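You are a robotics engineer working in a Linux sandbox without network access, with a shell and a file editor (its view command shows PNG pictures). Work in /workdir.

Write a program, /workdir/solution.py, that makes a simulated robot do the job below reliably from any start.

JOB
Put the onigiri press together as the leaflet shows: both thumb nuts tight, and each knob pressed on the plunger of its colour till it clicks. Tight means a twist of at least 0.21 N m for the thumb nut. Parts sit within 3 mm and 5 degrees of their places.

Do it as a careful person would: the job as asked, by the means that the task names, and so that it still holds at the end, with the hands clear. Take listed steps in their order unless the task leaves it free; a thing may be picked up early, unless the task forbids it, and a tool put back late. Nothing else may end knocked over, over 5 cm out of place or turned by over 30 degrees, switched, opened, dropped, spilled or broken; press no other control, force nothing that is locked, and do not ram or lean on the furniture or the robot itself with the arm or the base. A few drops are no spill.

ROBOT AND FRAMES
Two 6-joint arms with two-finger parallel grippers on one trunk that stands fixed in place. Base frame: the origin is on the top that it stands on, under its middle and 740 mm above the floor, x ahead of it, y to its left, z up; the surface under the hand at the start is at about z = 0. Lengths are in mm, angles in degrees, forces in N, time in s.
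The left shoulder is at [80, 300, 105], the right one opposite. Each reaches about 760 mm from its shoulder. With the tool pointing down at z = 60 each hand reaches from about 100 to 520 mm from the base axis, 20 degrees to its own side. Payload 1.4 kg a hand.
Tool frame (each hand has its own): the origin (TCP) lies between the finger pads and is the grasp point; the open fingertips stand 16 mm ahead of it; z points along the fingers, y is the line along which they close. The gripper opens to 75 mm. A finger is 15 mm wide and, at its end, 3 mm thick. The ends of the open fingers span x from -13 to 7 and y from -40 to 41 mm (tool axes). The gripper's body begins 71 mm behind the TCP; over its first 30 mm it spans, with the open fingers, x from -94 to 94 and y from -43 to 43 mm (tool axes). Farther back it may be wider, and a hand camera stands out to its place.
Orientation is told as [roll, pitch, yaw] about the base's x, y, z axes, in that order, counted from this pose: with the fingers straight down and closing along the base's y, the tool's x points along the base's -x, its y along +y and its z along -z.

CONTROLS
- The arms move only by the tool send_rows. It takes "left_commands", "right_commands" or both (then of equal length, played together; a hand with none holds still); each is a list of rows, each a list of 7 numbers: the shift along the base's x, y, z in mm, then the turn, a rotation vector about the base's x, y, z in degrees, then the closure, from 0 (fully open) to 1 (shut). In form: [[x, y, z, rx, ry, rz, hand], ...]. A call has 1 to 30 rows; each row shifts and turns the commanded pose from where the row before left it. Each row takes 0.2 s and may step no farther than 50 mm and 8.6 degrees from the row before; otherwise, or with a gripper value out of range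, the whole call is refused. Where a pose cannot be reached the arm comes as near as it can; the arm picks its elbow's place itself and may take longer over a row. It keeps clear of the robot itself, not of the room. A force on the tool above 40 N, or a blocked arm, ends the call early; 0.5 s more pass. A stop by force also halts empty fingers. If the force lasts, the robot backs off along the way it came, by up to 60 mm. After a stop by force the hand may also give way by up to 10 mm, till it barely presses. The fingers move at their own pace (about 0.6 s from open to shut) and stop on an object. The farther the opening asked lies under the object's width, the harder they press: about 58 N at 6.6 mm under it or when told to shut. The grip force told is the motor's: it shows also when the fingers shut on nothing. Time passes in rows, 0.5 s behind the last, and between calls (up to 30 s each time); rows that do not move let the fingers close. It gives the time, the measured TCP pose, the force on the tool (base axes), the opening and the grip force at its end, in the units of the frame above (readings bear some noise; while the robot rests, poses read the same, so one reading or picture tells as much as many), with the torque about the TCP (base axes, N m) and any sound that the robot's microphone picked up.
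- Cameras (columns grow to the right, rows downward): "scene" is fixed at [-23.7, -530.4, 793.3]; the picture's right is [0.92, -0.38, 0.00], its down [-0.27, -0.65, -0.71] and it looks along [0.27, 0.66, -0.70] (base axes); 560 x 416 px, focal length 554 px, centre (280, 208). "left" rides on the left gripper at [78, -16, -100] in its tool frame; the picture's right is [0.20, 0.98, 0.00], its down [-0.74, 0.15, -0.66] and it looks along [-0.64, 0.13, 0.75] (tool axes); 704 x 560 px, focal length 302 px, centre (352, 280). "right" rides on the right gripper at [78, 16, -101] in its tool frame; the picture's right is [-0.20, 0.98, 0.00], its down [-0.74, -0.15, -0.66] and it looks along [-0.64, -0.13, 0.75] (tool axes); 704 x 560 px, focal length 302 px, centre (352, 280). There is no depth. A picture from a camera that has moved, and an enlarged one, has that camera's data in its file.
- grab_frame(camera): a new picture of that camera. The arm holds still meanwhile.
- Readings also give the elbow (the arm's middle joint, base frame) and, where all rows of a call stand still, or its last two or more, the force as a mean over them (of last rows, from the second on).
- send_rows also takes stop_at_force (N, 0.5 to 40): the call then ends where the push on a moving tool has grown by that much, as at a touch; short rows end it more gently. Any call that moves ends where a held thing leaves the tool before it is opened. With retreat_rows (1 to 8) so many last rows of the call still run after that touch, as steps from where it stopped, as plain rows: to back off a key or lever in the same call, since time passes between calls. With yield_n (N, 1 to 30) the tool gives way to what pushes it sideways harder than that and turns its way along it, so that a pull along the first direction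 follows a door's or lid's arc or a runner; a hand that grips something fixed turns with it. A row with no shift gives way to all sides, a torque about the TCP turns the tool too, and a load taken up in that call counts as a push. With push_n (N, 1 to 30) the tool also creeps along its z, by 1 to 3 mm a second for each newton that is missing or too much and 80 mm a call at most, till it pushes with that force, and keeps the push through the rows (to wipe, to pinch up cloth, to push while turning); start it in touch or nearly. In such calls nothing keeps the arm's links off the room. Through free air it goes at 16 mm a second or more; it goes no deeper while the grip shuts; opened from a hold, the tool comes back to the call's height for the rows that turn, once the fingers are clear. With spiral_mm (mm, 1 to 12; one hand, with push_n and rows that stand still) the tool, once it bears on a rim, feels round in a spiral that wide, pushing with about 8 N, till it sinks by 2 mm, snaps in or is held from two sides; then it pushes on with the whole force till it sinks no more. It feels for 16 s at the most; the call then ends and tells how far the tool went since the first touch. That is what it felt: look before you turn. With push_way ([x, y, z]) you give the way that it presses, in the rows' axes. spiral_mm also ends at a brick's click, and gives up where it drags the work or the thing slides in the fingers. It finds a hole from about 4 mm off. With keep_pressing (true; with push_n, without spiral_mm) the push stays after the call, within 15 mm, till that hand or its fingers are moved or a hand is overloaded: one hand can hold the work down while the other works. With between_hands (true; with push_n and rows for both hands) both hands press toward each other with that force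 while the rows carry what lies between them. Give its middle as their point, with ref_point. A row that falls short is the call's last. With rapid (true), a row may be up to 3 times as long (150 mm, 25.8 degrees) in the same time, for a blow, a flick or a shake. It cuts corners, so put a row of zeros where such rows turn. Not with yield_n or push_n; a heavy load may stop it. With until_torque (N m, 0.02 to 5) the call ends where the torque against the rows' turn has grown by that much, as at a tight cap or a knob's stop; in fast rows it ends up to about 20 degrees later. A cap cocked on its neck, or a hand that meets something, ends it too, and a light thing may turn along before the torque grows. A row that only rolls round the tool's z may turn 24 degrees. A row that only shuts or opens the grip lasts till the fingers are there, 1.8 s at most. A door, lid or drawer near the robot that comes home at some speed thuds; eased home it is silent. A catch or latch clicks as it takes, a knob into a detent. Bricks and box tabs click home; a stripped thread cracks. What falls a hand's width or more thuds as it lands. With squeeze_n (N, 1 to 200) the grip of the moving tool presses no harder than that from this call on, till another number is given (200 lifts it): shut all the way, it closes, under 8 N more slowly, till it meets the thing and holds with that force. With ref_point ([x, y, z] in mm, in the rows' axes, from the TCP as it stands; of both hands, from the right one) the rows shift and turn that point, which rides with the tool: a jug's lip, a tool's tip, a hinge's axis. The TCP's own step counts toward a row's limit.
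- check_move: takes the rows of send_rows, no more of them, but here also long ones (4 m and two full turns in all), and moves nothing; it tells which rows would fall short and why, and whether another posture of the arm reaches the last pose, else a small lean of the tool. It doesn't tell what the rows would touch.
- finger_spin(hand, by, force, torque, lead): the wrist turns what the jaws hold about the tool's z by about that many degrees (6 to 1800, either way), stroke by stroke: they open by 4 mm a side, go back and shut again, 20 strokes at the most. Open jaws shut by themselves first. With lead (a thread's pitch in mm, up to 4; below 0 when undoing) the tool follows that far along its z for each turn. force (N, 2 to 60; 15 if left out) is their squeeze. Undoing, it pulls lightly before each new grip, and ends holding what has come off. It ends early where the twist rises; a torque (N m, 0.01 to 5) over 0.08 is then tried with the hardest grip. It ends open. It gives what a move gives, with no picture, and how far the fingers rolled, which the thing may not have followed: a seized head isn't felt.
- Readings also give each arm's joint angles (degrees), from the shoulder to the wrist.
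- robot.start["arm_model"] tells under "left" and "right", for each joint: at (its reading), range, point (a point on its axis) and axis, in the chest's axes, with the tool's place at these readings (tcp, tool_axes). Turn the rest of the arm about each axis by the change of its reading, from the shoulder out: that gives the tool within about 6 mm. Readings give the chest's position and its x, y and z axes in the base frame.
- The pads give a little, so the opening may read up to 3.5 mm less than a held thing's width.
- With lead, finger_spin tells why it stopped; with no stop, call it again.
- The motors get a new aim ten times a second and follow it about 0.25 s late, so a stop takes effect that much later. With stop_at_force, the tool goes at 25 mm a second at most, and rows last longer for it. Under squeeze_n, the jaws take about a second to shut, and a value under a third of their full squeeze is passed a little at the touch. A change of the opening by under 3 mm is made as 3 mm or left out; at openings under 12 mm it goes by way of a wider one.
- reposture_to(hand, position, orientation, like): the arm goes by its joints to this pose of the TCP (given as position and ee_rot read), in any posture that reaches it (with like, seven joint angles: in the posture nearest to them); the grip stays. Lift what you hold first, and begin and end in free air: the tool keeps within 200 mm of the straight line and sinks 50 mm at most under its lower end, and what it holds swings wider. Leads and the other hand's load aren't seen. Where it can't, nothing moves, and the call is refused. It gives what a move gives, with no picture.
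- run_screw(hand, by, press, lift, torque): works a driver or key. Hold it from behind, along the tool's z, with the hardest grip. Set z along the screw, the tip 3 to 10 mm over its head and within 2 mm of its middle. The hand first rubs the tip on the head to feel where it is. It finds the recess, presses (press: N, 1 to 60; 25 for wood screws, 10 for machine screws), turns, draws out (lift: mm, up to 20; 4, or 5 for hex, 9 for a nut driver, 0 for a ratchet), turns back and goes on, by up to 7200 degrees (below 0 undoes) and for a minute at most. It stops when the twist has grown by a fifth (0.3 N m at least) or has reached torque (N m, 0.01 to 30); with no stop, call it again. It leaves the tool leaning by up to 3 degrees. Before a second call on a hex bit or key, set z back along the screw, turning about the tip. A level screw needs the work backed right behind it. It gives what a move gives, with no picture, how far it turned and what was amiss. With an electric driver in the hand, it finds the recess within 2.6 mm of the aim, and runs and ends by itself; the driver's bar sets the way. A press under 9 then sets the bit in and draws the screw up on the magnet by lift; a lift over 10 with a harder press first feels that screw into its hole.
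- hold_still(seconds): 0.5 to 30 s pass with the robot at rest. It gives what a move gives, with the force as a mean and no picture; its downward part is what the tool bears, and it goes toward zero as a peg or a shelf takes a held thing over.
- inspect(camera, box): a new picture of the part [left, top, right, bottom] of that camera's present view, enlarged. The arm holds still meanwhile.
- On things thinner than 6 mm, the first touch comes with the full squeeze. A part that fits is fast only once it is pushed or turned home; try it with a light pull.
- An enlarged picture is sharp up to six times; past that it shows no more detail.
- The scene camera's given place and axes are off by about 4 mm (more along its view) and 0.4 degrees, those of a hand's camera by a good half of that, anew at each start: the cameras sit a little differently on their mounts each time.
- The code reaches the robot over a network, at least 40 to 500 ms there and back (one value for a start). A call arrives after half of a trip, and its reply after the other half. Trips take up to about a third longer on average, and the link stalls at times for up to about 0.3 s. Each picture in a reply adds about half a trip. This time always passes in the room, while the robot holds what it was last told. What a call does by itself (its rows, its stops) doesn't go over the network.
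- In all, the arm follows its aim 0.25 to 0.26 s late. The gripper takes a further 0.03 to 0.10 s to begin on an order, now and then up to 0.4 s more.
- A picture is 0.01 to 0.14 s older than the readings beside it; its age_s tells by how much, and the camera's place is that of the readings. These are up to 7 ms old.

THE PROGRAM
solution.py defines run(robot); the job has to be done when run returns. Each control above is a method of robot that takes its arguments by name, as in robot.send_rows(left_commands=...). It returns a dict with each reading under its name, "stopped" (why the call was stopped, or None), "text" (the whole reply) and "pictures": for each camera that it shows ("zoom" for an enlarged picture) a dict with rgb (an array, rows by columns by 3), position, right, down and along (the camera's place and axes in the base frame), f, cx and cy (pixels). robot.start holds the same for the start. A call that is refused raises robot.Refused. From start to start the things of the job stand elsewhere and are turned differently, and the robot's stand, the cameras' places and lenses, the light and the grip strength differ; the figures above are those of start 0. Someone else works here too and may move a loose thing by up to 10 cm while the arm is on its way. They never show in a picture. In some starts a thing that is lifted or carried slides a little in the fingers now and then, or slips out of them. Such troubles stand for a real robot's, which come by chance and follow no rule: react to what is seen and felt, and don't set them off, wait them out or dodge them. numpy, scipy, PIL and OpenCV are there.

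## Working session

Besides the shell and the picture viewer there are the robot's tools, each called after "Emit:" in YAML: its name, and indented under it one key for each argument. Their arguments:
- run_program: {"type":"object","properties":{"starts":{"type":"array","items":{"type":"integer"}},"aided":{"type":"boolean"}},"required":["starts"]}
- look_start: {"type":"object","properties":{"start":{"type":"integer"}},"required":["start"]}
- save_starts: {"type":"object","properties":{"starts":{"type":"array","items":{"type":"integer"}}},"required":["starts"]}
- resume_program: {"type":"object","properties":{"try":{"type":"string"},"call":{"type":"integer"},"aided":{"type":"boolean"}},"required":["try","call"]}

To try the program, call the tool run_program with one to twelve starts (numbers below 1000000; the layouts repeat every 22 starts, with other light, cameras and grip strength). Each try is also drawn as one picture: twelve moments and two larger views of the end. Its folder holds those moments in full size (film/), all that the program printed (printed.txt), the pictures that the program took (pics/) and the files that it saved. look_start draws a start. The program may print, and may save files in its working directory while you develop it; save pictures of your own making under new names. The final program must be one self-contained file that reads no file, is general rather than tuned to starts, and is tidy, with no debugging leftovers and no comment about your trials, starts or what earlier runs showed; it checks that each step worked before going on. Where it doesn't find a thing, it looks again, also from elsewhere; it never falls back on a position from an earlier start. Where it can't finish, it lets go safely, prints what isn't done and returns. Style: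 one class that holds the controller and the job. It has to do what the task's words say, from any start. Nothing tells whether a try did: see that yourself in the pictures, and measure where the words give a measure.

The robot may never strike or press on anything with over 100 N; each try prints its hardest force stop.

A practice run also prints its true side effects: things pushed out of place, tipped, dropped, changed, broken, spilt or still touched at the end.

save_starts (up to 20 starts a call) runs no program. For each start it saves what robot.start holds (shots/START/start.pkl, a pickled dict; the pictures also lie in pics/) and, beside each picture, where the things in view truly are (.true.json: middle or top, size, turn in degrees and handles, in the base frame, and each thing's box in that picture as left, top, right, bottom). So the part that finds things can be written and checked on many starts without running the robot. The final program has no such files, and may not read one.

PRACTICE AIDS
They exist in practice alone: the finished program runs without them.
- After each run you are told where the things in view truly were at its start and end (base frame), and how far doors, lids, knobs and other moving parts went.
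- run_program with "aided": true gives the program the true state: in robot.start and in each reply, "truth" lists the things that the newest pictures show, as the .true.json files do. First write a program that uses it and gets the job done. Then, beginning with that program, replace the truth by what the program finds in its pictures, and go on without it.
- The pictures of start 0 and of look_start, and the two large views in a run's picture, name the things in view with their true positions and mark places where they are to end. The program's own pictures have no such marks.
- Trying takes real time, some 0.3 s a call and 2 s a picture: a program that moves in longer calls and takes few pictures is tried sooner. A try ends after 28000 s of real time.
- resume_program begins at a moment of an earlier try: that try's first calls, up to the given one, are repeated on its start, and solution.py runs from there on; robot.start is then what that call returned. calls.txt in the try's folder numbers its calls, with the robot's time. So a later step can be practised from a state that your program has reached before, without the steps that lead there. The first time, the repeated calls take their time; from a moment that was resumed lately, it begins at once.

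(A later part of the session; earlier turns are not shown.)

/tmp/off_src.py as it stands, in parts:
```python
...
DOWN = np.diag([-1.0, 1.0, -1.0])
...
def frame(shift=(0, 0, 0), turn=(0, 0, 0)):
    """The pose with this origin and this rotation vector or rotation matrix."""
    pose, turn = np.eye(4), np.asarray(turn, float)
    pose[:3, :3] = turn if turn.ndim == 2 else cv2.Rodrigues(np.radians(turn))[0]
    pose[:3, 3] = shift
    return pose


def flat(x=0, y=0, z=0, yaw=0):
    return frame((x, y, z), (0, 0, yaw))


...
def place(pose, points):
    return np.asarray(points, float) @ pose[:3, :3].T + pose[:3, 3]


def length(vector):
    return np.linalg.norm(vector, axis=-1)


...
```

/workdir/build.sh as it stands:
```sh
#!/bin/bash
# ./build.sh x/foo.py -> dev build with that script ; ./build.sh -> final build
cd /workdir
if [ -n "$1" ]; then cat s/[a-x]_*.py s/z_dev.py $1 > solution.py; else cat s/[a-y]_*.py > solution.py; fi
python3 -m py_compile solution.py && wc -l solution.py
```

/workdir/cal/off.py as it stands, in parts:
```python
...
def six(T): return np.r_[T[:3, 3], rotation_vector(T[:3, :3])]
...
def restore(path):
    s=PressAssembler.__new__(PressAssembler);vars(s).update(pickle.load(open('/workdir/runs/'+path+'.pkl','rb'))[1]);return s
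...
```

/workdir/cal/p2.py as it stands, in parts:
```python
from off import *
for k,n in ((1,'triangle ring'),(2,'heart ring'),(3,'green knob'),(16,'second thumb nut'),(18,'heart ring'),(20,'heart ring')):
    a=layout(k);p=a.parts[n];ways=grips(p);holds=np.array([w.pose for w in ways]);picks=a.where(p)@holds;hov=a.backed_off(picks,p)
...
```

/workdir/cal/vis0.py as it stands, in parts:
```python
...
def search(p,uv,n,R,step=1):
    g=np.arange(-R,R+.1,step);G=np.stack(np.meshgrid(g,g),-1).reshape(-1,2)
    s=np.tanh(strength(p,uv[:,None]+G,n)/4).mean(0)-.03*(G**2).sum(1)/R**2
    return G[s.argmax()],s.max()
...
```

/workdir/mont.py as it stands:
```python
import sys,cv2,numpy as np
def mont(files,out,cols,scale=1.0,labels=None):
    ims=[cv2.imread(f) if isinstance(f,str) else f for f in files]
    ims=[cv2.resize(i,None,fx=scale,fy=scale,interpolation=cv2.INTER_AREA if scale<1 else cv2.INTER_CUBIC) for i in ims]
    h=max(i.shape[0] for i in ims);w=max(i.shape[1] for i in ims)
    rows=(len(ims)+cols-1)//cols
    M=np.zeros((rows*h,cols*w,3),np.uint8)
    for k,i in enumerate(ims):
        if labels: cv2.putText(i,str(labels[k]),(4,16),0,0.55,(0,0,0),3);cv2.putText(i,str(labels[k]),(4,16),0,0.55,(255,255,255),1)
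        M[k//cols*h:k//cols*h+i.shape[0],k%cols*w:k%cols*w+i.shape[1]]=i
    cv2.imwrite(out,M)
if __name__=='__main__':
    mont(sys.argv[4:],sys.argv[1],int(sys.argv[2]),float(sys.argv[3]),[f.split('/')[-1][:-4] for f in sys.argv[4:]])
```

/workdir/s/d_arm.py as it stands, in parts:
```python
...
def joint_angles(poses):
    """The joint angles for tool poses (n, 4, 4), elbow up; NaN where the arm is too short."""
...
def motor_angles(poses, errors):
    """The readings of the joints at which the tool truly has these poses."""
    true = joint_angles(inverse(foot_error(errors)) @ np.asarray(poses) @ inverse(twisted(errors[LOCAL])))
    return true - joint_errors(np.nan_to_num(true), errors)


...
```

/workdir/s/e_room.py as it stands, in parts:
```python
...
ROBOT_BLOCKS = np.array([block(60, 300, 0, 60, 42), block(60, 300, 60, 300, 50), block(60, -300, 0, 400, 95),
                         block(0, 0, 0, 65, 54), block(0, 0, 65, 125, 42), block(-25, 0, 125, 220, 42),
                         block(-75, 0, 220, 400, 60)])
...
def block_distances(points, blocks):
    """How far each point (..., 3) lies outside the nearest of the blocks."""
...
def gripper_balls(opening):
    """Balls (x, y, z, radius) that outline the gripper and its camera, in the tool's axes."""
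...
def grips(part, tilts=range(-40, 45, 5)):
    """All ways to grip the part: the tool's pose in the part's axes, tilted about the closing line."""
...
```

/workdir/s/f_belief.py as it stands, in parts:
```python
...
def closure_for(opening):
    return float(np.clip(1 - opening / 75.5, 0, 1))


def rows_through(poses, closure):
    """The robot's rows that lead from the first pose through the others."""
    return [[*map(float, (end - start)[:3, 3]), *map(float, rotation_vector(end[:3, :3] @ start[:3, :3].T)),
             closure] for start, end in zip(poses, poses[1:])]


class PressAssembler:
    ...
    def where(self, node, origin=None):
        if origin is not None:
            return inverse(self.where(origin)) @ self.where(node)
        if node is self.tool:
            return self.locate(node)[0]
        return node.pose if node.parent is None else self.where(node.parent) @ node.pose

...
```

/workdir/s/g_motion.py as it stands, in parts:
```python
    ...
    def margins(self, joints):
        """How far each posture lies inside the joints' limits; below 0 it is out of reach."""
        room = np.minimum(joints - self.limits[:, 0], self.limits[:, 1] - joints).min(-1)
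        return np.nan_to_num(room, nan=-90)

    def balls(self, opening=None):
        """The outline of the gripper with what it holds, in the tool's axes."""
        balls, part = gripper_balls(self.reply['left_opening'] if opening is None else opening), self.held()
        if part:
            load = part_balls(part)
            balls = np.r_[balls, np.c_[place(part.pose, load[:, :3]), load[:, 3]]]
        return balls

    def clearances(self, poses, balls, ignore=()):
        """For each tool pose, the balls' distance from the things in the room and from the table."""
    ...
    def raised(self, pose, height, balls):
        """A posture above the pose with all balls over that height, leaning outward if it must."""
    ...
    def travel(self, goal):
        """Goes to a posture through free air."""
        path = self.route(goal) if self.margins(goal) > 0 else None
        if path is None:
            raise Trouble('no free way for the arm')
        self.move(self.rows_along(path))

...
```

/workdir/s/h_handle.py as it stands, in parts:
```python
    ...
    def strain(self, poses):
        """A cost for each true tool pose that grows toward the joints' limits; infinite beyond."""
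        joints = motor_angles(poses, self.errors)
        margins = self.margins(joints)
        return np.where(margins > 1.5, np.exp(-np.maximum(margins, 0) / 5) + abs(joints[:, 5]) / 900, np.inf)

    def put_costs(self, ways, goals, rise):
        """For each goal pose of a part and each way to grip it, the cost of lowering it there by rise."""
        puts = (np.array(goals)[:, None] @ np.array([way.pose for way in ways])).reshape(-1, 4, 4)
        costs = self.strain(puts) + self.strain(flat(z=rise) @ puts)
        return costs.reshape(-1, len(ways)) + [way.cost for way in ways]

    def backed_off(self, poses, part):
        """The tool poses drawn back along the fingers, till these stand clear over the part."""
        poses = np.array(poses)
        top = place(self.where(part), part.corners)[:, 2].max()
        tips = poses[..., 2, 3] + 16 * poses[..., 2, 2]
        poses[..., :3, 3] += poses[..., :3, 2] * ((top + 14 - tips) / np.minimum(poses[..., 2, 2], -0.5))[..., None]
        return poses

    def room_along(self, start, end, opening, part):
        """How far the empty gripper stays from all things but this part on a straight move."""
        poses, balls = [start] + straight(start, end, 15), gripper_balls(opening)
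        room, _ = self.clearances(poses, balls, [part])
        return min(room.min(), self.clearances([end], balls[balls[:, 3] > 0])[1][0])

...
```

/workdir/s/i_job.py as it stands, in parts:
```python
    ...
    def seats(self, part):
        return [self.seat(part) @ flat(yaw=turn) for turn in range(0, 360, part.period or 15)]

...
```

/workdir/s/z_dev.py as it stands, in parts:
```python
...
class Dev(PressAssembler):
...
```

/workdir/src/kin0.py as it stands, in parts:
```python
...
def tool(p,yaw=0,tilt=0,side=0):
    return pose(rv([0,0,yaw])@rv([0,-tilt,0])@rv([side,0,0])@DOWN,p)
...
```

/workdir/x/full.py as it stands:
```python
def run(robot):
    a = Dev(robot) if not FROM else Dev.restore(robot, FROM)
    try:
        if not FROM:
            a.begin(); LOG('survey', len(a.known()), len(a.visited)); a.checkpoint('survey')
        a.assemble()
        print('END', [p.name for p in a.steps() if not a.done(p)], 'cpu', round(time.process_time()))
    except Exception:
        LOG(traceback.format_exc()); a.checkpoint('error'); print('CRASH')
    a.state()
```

```bash
cd /workdir/cal; cat > p4.py <<'E'
from off import *
def diag(a,p,rise):
    ways=grips(p);holds=np.array([w.pose for w in ways]);picks=a.where(p)@holds;hov=a.backed_off(picks,p)
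    ok=np.isfinite(a.strain(picks)+a.strain(hov)+a.strain(flat(z=8)@picks))
    rooms=np.array([max(a.room_along(hov[i],picks[i],o,p) for o in (min(ways[i].width+24,75),ways[i].width+12)) if ok[i] else -99 for i in range(len(ways))])
    put=a.put_costs(ways,a.seats(p),rise).min(0)
    print(p.name,six(a.where(p)),'leaflet',a.leaflet,'reach',ok.sum(),'room>4',(rooms>4).sum(),'put ok',(np.isfinite(put)&(rooms>4)).sum())
    for i in np.argsort(-rooms)[:5]: print('  ',round(rooms[i],1),ways[i].tilt,ways[i].jaws[:2,3],motor_angles(picks[[i]],a.errors)[0].round(),put[i].round(1))
    print('   near',[(q.name,q.sure,round(length((a.where(q)-a.where(p))[:2,3]))) for q in a.parts.values() if q is not p and q.pose is not None and length((a.where(q)-a.where(p))[:2,3])<160])
if __name__=='__main__':
    a=restore('025_start18/round_plunger');diag(a,a.bar,49)
    a=restore('025_start16/first_thumb_nut');diag(a,a.parts['second thumb nut'],16)
    a=restore('025_start3/error');print(a.tool.joints,a.clearances([a.where(a.tool)],a.balls()),[a.raised(a.where(a.tool),h,a.balls()) for h in (105,135,165)])
    for p in a.parts.values(): print(p.name,a.where(p)[:3,3],end='; ')
E
python3 p4.py; cd ..; python3 mont.py v/m.png 4 0.45 runs/025_start3/fit00{03,05,07,13,16,23,26,50}.jpg
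```

```text
guide bar [535.38 370.35   0.02  -0.26  -0.35  89.19] leaflet 561.1118602348175 reach 113 room>4 0 put ok 0
   2.9 5 [-63.   0.] [-4. 50. 56. 72. 95. 85.] 2.0
   2.9 10 [-63.   0.] [ -2.  50.  56.  72. 100.  87.] 2.3
   2.9 -5 [-63.   0.] [  6.  51.  57.  72.  95. -84.] 1.9
   2.9 15 [-63.   0.] [ -0.  50.  56.  72. 105.  89.] inf
   2.9 -10 [-63.   0.] [  8.  52.  56.  72. 100. -83.] 2.0
   near [('pink knob', True, 152)]
second thumb nut [136.16 289.37  -0.34   0.05   0.1    1.63] leaflet 564.7895094613896 reach 88 room>4 0 put ok 0
   3.6 -35 [0. 0.] [-43.   3. 145.  65.  76.  22.] 1.3
   1.7 -40 [0. 0.] [-44.   9. 143.  66.  75.  20.] 1.5
   1.6 -35 [0. 0.] [ 16.  12. 135.  69.  93.  -4.] 1.3
   1.6 -40 [0. 0.] [ 16.  17. 133.  70.  93.  -4.] 1.5
   0.0 -40 [0. 0.] [ 46.  12. 139.  67. 103. -16.] 1.5
   near [('green knob', True, 121)]
[-23.72 -10.35 136.62  77.32  84.09  20.43] (array([7.78]), array([40.94])) [array([-19.56, -11.33, 118.04,  85.54,  77.68,  22.68]), array([-25.36, -22.5 , 116.78,  85.66,  71.21,  15.79]), None]
base [320.91 266.07  -0.11]; mould plate [321.11 266.32  19.92]; guide bar [320.53 265.89  91.27]; heart ring [321.98 329.79  28.52]; heart plunger [321.08 329.94  38.21]; pink knob [321.93 328.58 111.93]; triangle ring [320.17 266.4   31.74]; triangle plunger [320.69 265.87  37.67]; yellow knob [320.35 265.35 112.54]; round ring [319.92 203.83  30.54]; round plunger [319.22 203.84  37.34]; green knob [137.9  294.46  41.26]; first thumb nut [323.44 382.05 102.5 ]; second thumb nut [318.41 149.8  101.82]; [ WARN:0@0.016] global loadsave.cpp:275 findDecoder imread_('runs/025_start3/fit0007.jpg'): can't open/read file: check file path/integrity
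Traceback (most recent call last):
  File "/workdir/mont.py", line 13, in <module>
    mont(sys.argv[4:],sys.argv[1],int(sys.argv[2]),float(sys.argv[3]),[f.split('/')[-1][:-4] for f in sys.argv[4:]])
    ~~~~^^^^^^^^^^^^^^^^^^^^^^^^^^^^^^^^^^^^^^^^^^^^^^^^^^^^^^^^^^^^^^^^^^^^^^^^^^^^^^^^^^^^^^^^^^^^^^^^^^^^^^^^^^^^
  File "/workdir/mont.py", line 4, in mont
    ims=[cv2.resize(i,None,fx=scale,fy=scale,interpolation=cv2.INTER_AREA if scale<1 else cv2.INTER_CUBIC) for i in ims]
         ~~~~~~~~~~^^^^^^^^^^^^^^^^^^^^^^^^^^^^^^^^^^^^^^^^^^^^^^^^^^^^^^^^^^^^^^^^^^^^^^^^^^^^^^^^^^^^^^^
cv2.error: OpenCV(4.12.0) /io/opencv/modules/imgproc/src/resize.cpp:4208: error: (-215:Assertion failed) !ssize.empty() in function 'resize'
```

View /workdir/v/m.png

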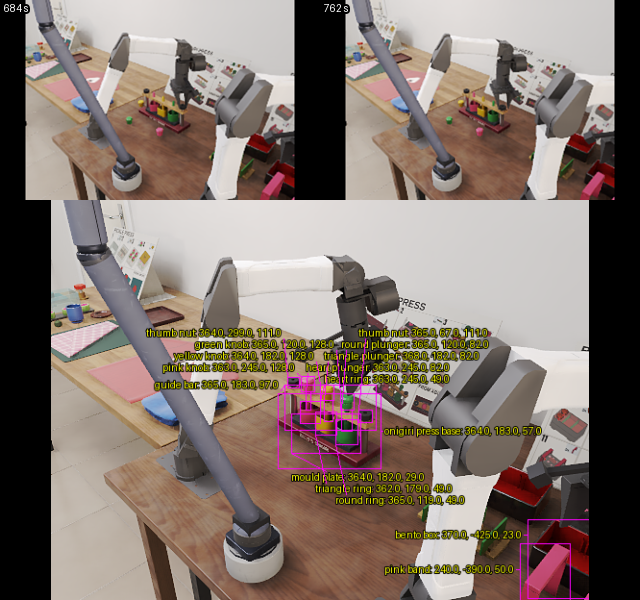

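```bash
cd /workdir; python3 - <<'E'
import json,glob,numpy as np
for k in range(22):
    th={t['name']+str(round(t['centre'][1])):t for f in glob.glob(f'shots/{k}/pics/*.true.json') for t in json.load(open(f))['things']}
    L=[t for t in th.values() if 'eaflet' in t['name'] or 'sheet' in t['name']];b=[t for t in th.values() if t['name']=='guide bar'][0]
    print(k,round(b['centre'][0]+16+132*abs(np.cos(np.radians(b['yaw'])))),[(t['name'][:8],t['centre'][:2]) for t in L],end='; ')
E
cat > x/c1.py <<'E'
def run(robot):
    a = Dev.restore(robot, '025_start16/first_thumb_nut'); out = []
    import re
    p = a.parts['second thumb nut']; M = flat(260, 300, 130) @ frame(turn=DOWN)
    a.travel(motor_angles([M], a.errors)[0])
    rnd = np.random.default_rng(0); ways = grips(p, range(-50, 20, 5))
    for n in range(900):
        w = ways[rnd.integers(len(ways))]; r = rnd.uniform(70, 130); z = rnd.choice([0, 0, 0, 30, 60, 100]); o = rnd.choice([30, 41, 53, 70])
        T = flat(60 + r, 300, z, rnd.uniform(0, 45)) @ w.pose; q = joint_angles(T[None])
        if a.margins(q)[0] < 1: continue
        B = gripper_balls(o); c = (block_distances(place(T, B[:, :3]), ROBOT_BLOCKS[:2]) - B[:, 3]).min()
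        if not -12 < c < 30: continue
        H = frame((110, 0, 0)) @ T
        if a.margins(joint_angles(H[None]))[0] < 1: H = frame((60, 0, -z / 2)) @ T
        t = a.robot.r.check_move(left_commands=rows_through([a.command, H, T], closure_for(o)))['text']
        out.append((T, o, c, t))
    pickle.dump(out, open('cm.pkl', 'wb'))
E
./build.sh x/c1.py
```

```text
0 553 []; 1 507 []; 2 491 []; 3 555 []; 4 541 []; 5 552 []; 6 558 []; 7 552 []; 8 550 []; 9 558 []; 10 558 []; 11 558 []; 12 557 []; 13 558 []; 14 550 []; 15 558 []; 16 558 []; 17 558 []; 18 558 []; 19 553 []; 20 559 []; 21 558 []; 1759 solution.py
```

Emit:
resume_program:
  try: "025_start16"
  call: 1

```text
start 16: the program ran to its end; ended at 23 s after 340 calls; force stops 0; side effects: none; picture: runs/026_start16/film.png
truly, at the start (base frame, mm): onigiri press base middle [350.0, 170.0, 57.0], turned -90.0 degrees; mould plate middle [473.0, 30.0, 9.0], turned 88.0 degrees; heart ring middle [353.0, -65.0, 18.0], turned 103.0 degrees; heart plunger middle [225.0, 259.0, 45.0], turned -34.0 degrees; triangle ring middle [171.0, 172.0, 18.0], turned 160.0 degrees; triangle plunger middle [191.0, -160.0, 45.0], turned -149.0 degrees; round ring middle [179.0, -43.0, 18.0], turned 35.0 degrees; round plunger middle [222.0, 69.0, 45.0], turned -122.0 degrees; guide bar middle [540.0, 170.0, 6.0], turned -91.0 degrees; pink knob middle [456.0, 319.0, 15.0], turned 78.0 degrees; yellow knob middle [325.0, 366.0, 15.0], turned 55.0 degrees; green knob middle [252.0, 337.0, 15.0], turned -51.0 degrees; thumb nut middle [273.0, 130.0, 9.0], turned -93.0 degrees; thumb nut middle [140.0, 291.0, 9.0], turned -178.0 degrees; green divider middle [320.0, -275.0, 25.0], turned -90.0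 degrees; green divider middle [320.0, -235.0, 25.0], turned -90.0 degrees
truly, at the end (base frame, mm): onigiri press base middle [350.0, 170.0, 57.0], turned -90.0 degrees; mould plate middle [473.0, 30.0, 9.0], turned 88.0 degrees; heart ring middle [353.0, -65.0, 18.0], turned 103.0 degrees; heart plunger middle [225.0, 259.0, 45.0], turned -34.0 degrees; triangle ring middle [171.0, 172.0, 18.0], turned 160.0 degrees; triangle plunger middle [191.0, -160.0, 45.0], turned -149.0 degrees; round ring middle [179.0, -43.0, 18.0], turned 35.0 degrees; round plunger middle [222.0, 69.0, 45.0], turned -122.0 degrees; guide bar middle [540.0, 170.0, 6.0], turned -91.0 degrees; pink knob middle [456.0, 319.0, 15.0], turned 78.0 degrees; yellow knob middle [325.0, 366.0, 15.0], turned 55.0 degrees; green knob middle [252.0, 337.0, 15.0], turned -51.0 degrees; thumb nut middle [273.0, 130.0, 9.0], turned -93.0 degrees; thumb nut middle [140.0, 291.0, 9.0], turned -178.0 degrees; pink band middle [240.0, -390.0, 50.0], turned -90.0 degrees; bento box middle [370.0, -425.0, 23.0], turned -90.0 degrees
```

```bash
cd /workdir; sed -i "s/a = Dev.restore(robot, '025_start16\/first_thumb_nut'); out = \[\]/a = Dev(robot); out = []; a.lift(20)/" x/c1.py; ./build.sh x/c1.py; cat > cal/cm.py <<'E'
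from off import *
import re
D=pickle.load(open(sorted(glob.glob('../runs/*/cm.pkl'))[-1],'rb'));R=[]
for T,o,c,t in D:
    m=re.search(r'short: row ([\d, ]+)',t);rows=m.group(1).strip() if m else ''
    s=re.search(r'short by ([\d.]+) mm',t);R.append((c,rows,float(s.group(1)) if s else 0,'body' in t))
for lo in range(-12,30,4):
    S=[r for r in R if lo<=r[0]<lo+4];print(lo,len(S),'ok',sum(r[1]=='' for r in S),'row2',sum(r[1]=='2' for r in S),'row1',sum('1' in r[1] for r in S),'body',sum(r[3] for r in S))
E
```

```text
1759 solution.py
```

Emit:
run_program:
  starts: [16]
  aided: true

```text
start 16: the program ran to its end; ended at 22 s after 341 calls; force stops 0; side effects: none; picture: runs/027_start16/film.png
truly, at the start (base frame, mm): onigiri press base middle [350.0, 170.0, 57.0], turned -90.0 degrees; mould plate middle [473.0, 30.0, 9.0], turned 88.0 degrees; heart ring middle [353.0, -65.0, 18.0], turned 103.0 degrees; heart plunger middle [225.0, 259.0, 45.0], turned -34.0 degrees; triangle ring middle [171.0, 172.0, 18.0], turned 160.0 degrees; triangle plunger middle [191.0, -160.0, 45.0], turned -149.0 degrees; round ring middle [179.0, -43.0, 18.0], turned 35.0 degrees; round plunger middle [222.0, 69.0, 45.0], turned -122.0 degrees; guide bar middle [540.0, 170.0, 6.0], turned -91.0 degrees; pink knob middle [456.0, 319.0, 15.0], turned 78.0 degrees; yellow knob middle [325.0, 366.0, 15.0], turned 55.0 degrees; green knob middle [252.0, 337.0, 15.0], turned -51.0 degrees; thumb nut middle [273.0, 130.0, 9.0], turned -93.0 degrees; thumb nut middle [140.0, 291.0, 9.0], turned -178.0 degrees; green divider middle [320.0, -275.0, 25.0], turned -90.0 degrees; green divider middle [320.0, -235.0, 25.0], turned -90.0 degrees
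truly, at the end (base frame, mm): onigiri press base middle [350.0, 170.0, 57.0], turned -90.0 degrees; mould plate middle [473.0, 30.0, 9.0], turned 88.0 degrees; heart ring middle [353.0, -65.0, 18.0], turned 103.0 degrees; heart plunger middle [225.0, 259.0, 45.0], turned -34.0 degrees; triangle ring middle [171.0, 172.0, 18.0], turned 160.0 degrees; triangle plunger middle [191.0, -160.0, 45.0], turned -149.0 degrees; round ring middle [179.0, -43.0, 18.0], turned 35.0 degrees; round plunger middle [222.0, 69.0, 45.0], turned -122.0 degrees; guide bar middle [540.0, 170.0, 6.0], turned -91.0 degrees; pink knob middle [456.0, 319.0, 15.0], turned 78.0 degrees; yellow knob middle [325.0, 366.0, 15.0], turned 55.0 degrees; green knob middle [252.0, 337.0, 15.0], turned -51.0 degrees; thumb nut middle [273.0, 130.0, 9.0], turned -93.0 degrees; thumb nut middle [140.0, 291.0, 9.0], turned -178.0 degrees; green divider middle [320.0, -275.0, 25.0], turned -90.0 degrees; green divider middle [320.0, -235.0, 25.0], turned -90.0 degrees
```

```bash
cd /workdir/cal; python3 cm.py
```

```text
-12 19 ok 1 row2 18 row1 0 body 18
-8 38 ok 5 row2 33 row1 0 body 33
-4 31 ok 4 row2 27 row1 0 body 27
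0 36 ok 10 row2 26 row1 0 body 26
4 33 ok 4 row2 29 row1 0 body 29
8 39 ok 12 row2 27 row1 0 body 27
12 34 ok 16 row2 18 row1 0 body 18
16 40 ok 22 row2 18 row1 0 body 18
20 32 ok 15 row2 17 row1 0 body 17
24 22 ok 20 row2 2 row1 0 body 2
28 15 ok 11 row2 4 row1 0 body 4
```

```bash
cd /workdir && wc -l s/*.py && cat build.sh go.sh lg.sh sm.sh
```

```text
   88 s/a_geom.py
  187 s/b_models.py
  259 s/c_vision.py
   91 s/d_arm.py
   85 s/e_room.py
  258 s/f_belief.py
  242 s/g_motion.py
  238 s/h_handle.py
  237 s/i_job.py
   57 s/z_dev.py
 1742 total
#!/bin/bash
# ./build.sh x/foo.py -> dev build with that script ; ./build.sh -> final build
cd /workdir
if [ -n "$1" ]; then cat s/[a-x]_*.py s/z_dev.py $1 > solution.py; else cat s/[a-y]_*.py > solution.py; fi
python3 -m py_compile solution.py && wc -l solution.py
#!/bin/bash
# ./go.sh [RUN/checkpoint] -> dev build of the full job
cd /workdir; ./build.sh x/full.py >/dev/null; echo "FROM = '$1'" >> solution.py
[ -n "$1" ] && grep "CHECKPOINT ${1#*/} " runs/${1%/*}/log.txt | tail -1
#!/bin/bash
# ./lg.sh [run] : brief log
cd /workdir; d=${1:+runs/$1}; d=${d:-$(ls -d runs/*/ | tail -1)}; echo $d; grep -v -e " look x" -e "] grip " -e CHECKP -e "]     " -e " t0] DONE" $d/log.txt | cut -c1-250
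#!/bin/bash
# ./sm.sh N : summary of the last N runs
cd /workdir; for d in $(ls -d runs/*/ | tail -$1); do echo "== $d $(grep -c DONE $d/log.txt) done, $(grep -E 'DONE|FAILED' $d/log.txt | tail -1)"; grep -E -e "MISHAP|FAILED|Error|survey [0-9]|   < " $d/log.txt | grep -v -e "heard: snap$" -e "torque grew" | cut -c1-${2:-220} | head -${3:-14}; done
```

```bash
cd /workdir && cat s/a_geom.py s/b_models.py
```

```text
"""Puts the onigiri press together with the left arm and its hand camera.

Lengths are in mm and angles in degrees. A pose is a 4 x 4 matrix, and a twist is six numbers: a
shift and a rotation vector, both in the axes of the pose that it changes.
"""
from types import SimpleNamespace as Record

import cv2
import numpy as np
from scipy.spatial.transform import Rotation

cv2.setNumThreads(1)

DOWN = np.diag([-1.0, 1.0, -1.0])
UP = np.array([0.0, 0.0, 1.0])


# ---------------------------------------------------------------- poses

def frame(shift=(0, 0, 0), turn=(0, 0, 0)):
    """The pose with this origin and this rotation vector or rotation matrix."""
    pose, turn = np.eye(4), np.asarray(turn, float)
    pose[:3, :3] = turn if turn.ndim == 2 else cv2.Rodrigues(np.radians(turn))[0]
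    pose[:3, 3] = shift
    return pose


def flat(x=0, y=0, z=0, yaw=0):
    return frame((x, y, z), (0, 0, yaw))


def twisted(twist):
    return frame(twist[:3], twist[3:])


def inverse(pose):
    return frame(-pose[:3, 3] @ pose[:3, :3], pose[:3, :3].T)


def rotation_vector(matrix):
    return Rotation.from_matrix(matrix).as_rotvec(degrees=True)


def gap(start, end):
    """The twist that leads from one pose to the other."""
    step = inverse(start) @ end
    return np.r_[step[:3, 3], rotation_vector(step[:3, :3])]


def adjoint(pose):
    """Turns a twist in the pose's own axes into one in the axes that the pose is given in."""
    turn = pose[:3, :3]
    lever = np.radians(np.cross(pose[:3, 3], turn.T).T)
    return np.block([[turn, lever], [np.zeros((3, 3)), turn]])


def place(pose, points):
    return np.asarray(points, float) @ pose[:3, :3].T + pose[:3, 3]


def length(vector):
    return np.linalg.norm(vector, axis=-1)


def unit(vector):
    return vector / (length(vector)[..., None] + 1e-12)


def heading(pose):
    return np.degrees(np.arctan2(pose[1, 0], pose[0, 0]))


def lean(pose):
    """The angle between the pose's z axis and the vertical."""
    return np.degrees(np.arccos(np.clip(pose[2, 2], -1, 1)))


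def polar(radius, angle):
    return radius * np.array([np.cos(np.radians(angle)), np.sin(np.radians(angle))]).T


def straight(start, end, shift=10, turn=4):
    """Evenly spaced poses after start up to end."""
    step = gap(start, end)
    count = int(max(length(step[:3]) / shift, length(step[3:]) / turn)) + 1
    return [start @ twisted(step * (i + 1) / count) for i in range(count)]


# ---------------------------------------------------------------- shapes of the parts

COLOURS = {'heart': 'pink', 'triangle': 'yellow', 'round': 'green'}
PITCH, POST, PIN = 63.0, 116.0, 31.5
SLAB_TOP, SHOULDER, THREAD_TOP = 20.0, 90.8, 114.0
PLATE_TOP, STUD_TOP, RING_TOP, STEM_TOP = 10.7, 17.0, 36.0, 90.0
BAR_TOP, NUT_TOP, KNOB_TOP = 11.0, 18.0, 30.0
NUT_LEAD_IN, KNOB_BORE = 4.2, 14.0
TIGHT = 0.5  # N m as the motors read it, the joints' friction included

# The kinds of parts in the leaflet's order, and how far each slides down into its place.
ENTRIES = {'plate': 10, 'ring': 6.5, 'plunger': 29.6, 'bar': 37, 'nut': NUT_LEAD_IN, 'knob': KNOB_BORE}


def arc(centre, radius, first, last, count):
    return centre + polar(radius, np.linspace(first, last, count))


def circle(radius, count=24):
    return polar(radius, np.arange(count) * 360 / count)


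def rectangle(x, y):
    return np.array([[x, -y], [x, y], [-x, y], [-x, -y]], float)


def lobes(shape):
    """The circles (x, y, radius) at the corners of a plunger's foot."""
    if shape == 'round':
        return [(0, 0, 21.0)]
    if shape == 'triangle':
        return [(*polar(16.04, angle), 8.54) for angle in (-30, 90, 210)]
    return [(0, -15.74, 4.8), (10.3, 7.93, 12.13), (-10.3, 7.93, 12.13)]


def outline(shape, margin):
    """The outline of a plunger's foot, widened by the margin."""
    corners = [((x, y), radius + margin) for x, y, radius in lobes(shape)]
    if shape == 'round':
        return circle(corners[0][1], 32)
    if shape == 'triangle':
        return np.vstack([arc(*corner, first, first + 120, 8)
                          for corner, first in zip(corners, (-90, 30, 150))])
    tip, lobe = corners[:2]
    notch = np.degrees(np.arccos(-min(lobe[0][0] / lobe[1], 0.999)))
    half = np.vstack([arc(*tip, -90, -40, 4), arc(*lobe, -40, notch, 12)])
    return np.vstack([half, (half * [-1, 1])[-2:0:-1]])


def solid(sections, paint, x=0, tube=False):
    """The mesh through (outline, height) sections; an edge is two ends and two face normals."""
    ring = np.array([np.c_[points + [x, 0], np.full(len(points), z)] for points, z in sections])
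    if tube:
        ring = np.concatenate([ring, ring[:1]])
    else:
        ring = np.concatenate([0 * ring[:1] + ring[0].mean(0), ring, 0 * ring[:1] + ring[-1].mean(0)])
    onward = np.roll(ring, -1, 1)
    normal = unit(np.cross(onward[1:] - ring[:-1], ring[1:] - onward[:-1]))
    faces = np.concatenate([np.stack([ring[:-1], onward[:-1], onward[1:]], 2),
                            np.stack([ring[:-1], onward[1:], ring[1:]], 2)]).reshape(-1, 3, 3)
    level = np.stack([ring[:-1], onward[:-1], np.roll(normal, 1, 0), normal], 2)
    upright = np.stack([ring[:-1], ring[1:], np.roll(normal, 1, 1), normal], 2)
    edges = np.concatenate([level, upright] if tube else [level[1:], upright[1:-1]])
    return Record(faces=faces, paint=np.full(len(faces), paint), edges=edges.reshape(-1, 4, 3))


def lathe(profile, paint, x=0, count=24):
    return solid([(circle(radius, count), z) for radius, z in profile], paint, x)


def prism(points, bottom, top, paint):
    return solid([(points, bottom), (points, top)], paint)


def hole(radius, x, z):
    rim = np.c_[circle(radius) + [x, 0], np.full(24, z)]
    onward = np.roll(rim, -1, 0)
    edges = np.stack([rim, onward, 0 * rim + UP, unit([x, 0, z] - (rim + onward) / 2)], 1)
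    return Record(faces=np.zeros((0, 3, 3)), paint=np.full(0, ''), edges=edges)


def joined(*meshes):
    return Record(**{key: np.concatenate([vars(mesh)[key] for mesh in meshes])
                     for key in ('faces', 'paint', 'edges')})


def block(x, y, bottom, top, radius=0, half=(0, 0)):
    """An upright box with round corners, for distances: middle, half sizes and corner radius."""
    return [x, y, (bottom + top) / 2, *half, (top - bottom) / 2, radius]


def shape_blocks(shape, margin, bottom, top, x=0):
    circles = lobes(shape) + ([] if shape == 'round' else [(0, 0, 16.5)])
    return [block(x + a, b, bottom, top, radius + margin) for a, b, radius in circles]


def base_model():
    meshes = [solid([(rectangle(134, 43), 3.4), (rectangle(134, 43), SLAB_TOP - 1.6),
                     (rectangle(132.4, 41.4), SLAB_TOP)], 'red')]
    blocks = [block(0, 0, 0, SLAB_TOP, half=(134, 43))]
    for side in (-1, 1):
        meshes += [lathe([(9, SLAB_TOP), (9, SHOULDER), (4, SHOULDER), (4, THREAD_TOP - 1.5),
                          (2.8, THREAD_TOP)], '', side * POST),
                   lathe([(3.4, SLAB_TOP), (3.4, SLAB_TOP + 5), (1.7, SLAB_TOP + 9)], '',
                         side * PIN, 12)]
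        blocks += [block(side * POST, 0, 0, SHOULDER, 9), block(side * POST, 0, 0, THREAD_TOP, 4),
                   block(side * PIN, 0, 0, SLAB_TOP + 10, 4)]
    return joined(*meshes), blocks


def plate_model():
    meshes = [prism(rectangle(98, 28), 0, PLATE_TOP, 'grey')]
    meshes += [hole(4.55, x, PLATE_TOP) for x in (-PIN, PIN)]
    blocks = [block(0, 0, 0, PLATE_TOP, half=(98, 28))]
    for shape, x in zip(COLOURS, (-PITCH, 0, PITCH)):
        steps = (0.1, PLATE_TOP), (0.1, 14.1), (-1.7, STUD_TOP)
        meshes.append(solid([(outline(shape, margin), z) for margin, z in steps], COLOURS[shape], x))
        blocks += shape_blocks(shape, 0, 0, STUD_TOP, x)
    return joined(*meshes), blocks


def ring_model(shape):
    steps = (4, 0), (4, RING_TOP), (2.7, RING_TOP), (1.2, RING_TOP - 6.8), (1.2, 0)
    mesh = solid([(outline(shape, margin), z) for margin, z in steps], COLOURS[shape], tube=True)
    return mesh, shape_blocks(shape, 4, 0, RING_TOP)


def plunger_model(shape):
    mesh = joined(prism(outline(shape, 0), 0, 6.1, COLOURS[shape]),
                  lathe([(6.05, 6.1), (6.05, 82.4), (2.7, STEM_TOP)], COLOURS[shape]))
    return mesh, shape_blocks(shape, 0, 0, 6.1) + [block(0, 0, 0, STEM_TOP, 6)]


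def bar_model():
    mesh = joined(prism(rectangle(132, 16), 0, BAR_TOP, 'wood'),
                  *[hole(7.2, x, BAR_TOP) for x in (-PITCH, 0, PITCH)],
                  *[hole(4.6, x, BAR_TOP) for x in (-POST, POST)])
    return mesh, [block(0, 0, 0, BAR_TOP, half=(132, 16))]


def nut_model():
    mesh = joined(lathe([(9, 0), (9, 6)], 'grey', count=16),
                  prism(circle(15.5, 8), 6, NUT_TOP, 'grey'), hole(4.25, 0, NUT_TOP))
    return mesh, [block(0, 0, 0, 6, 9), block(0, 0, 6, NUT_TOP, 15.5)]


def knob_model(shape):
    profile = (11.8, 0), (11.8, 18), (15.6, 18), (15.6, 25.2), (12, KNOB_TOP)
    mesh = lathe(profile, COLOURS[shape], count=32)
    return mesh, [block(0, 0, 0, 18, 11.8), block(0, 0, 18, KNOB_TOP, 15.6)]


def make_parts():
    """Every part by name. It looks the same after a turn by its period; 0 means any turn."""
    periods = {'heart': 360, 'triangle': 120, 'round': 0}
    table = [('base', 'base', None, 180, base_model()), ('mould plate', 'plate', None, 360, plate_model()),
             ('guide bar', 'bar', None, 180, bar_model())]
    for shape in COLOURS:
        table += [(shape + ' ring', 'ring', shape, periods[shape], ring_model(shape)),
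                  (shape + ' plunger', 'plunger', shape, periods[shape], plunger_model(shape)),
                  (COLOURS[shape] + ' knob', 'knob', shape, 0, knob_model(shape))]
    table += [(which + ' thumb nut', 'nut', None, 45, nut_model()) for which in ('first', 'second')]
    parts = {}
    for name, kind, shape, period, (mesh, blocks) in table:
        corners = np.unique(mesh.faces.reshape(-1, 3).round(2), axis=0)
        parts[name] = Record(name=name, kind=kind, shape=shape, period=period, mesh=mesh,
                             blocks=np.array(blocks, float), corners=corners,
                             middle=UP * corners[:, 2].max() / 2, parent=None, pose=None, sure=False,
                             score=0, fast=False)
    return parts


def finger_sections(opening, side, margin=0):
    """One finger as (outline, z) sections in the tool's axes."""
    sections = []
    for z, back, thick in ((-50, -56, 24), (-6, -21, 8), (16 + margin, -5.5, 3)):
        middle = [(back + 6) / 2, side * (opening + thick) / 2]
        sections.append((rectangle((6 - back) / 2 + margin, thick / 2 + margin) + middle, z))
    return sections


def gripper_faces(opening):
    """Triangles that cover the gripper as its camera sees it, in the tool's axes."""
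    body = prism(rectangle(52, max(opening / 2 + 28, 48)) - [42, 0], -95, -48, '')
    return joined(body, *[solid(finger_sections(opening, side, 1.5), '') for side in (-1, 1)]).faces
```

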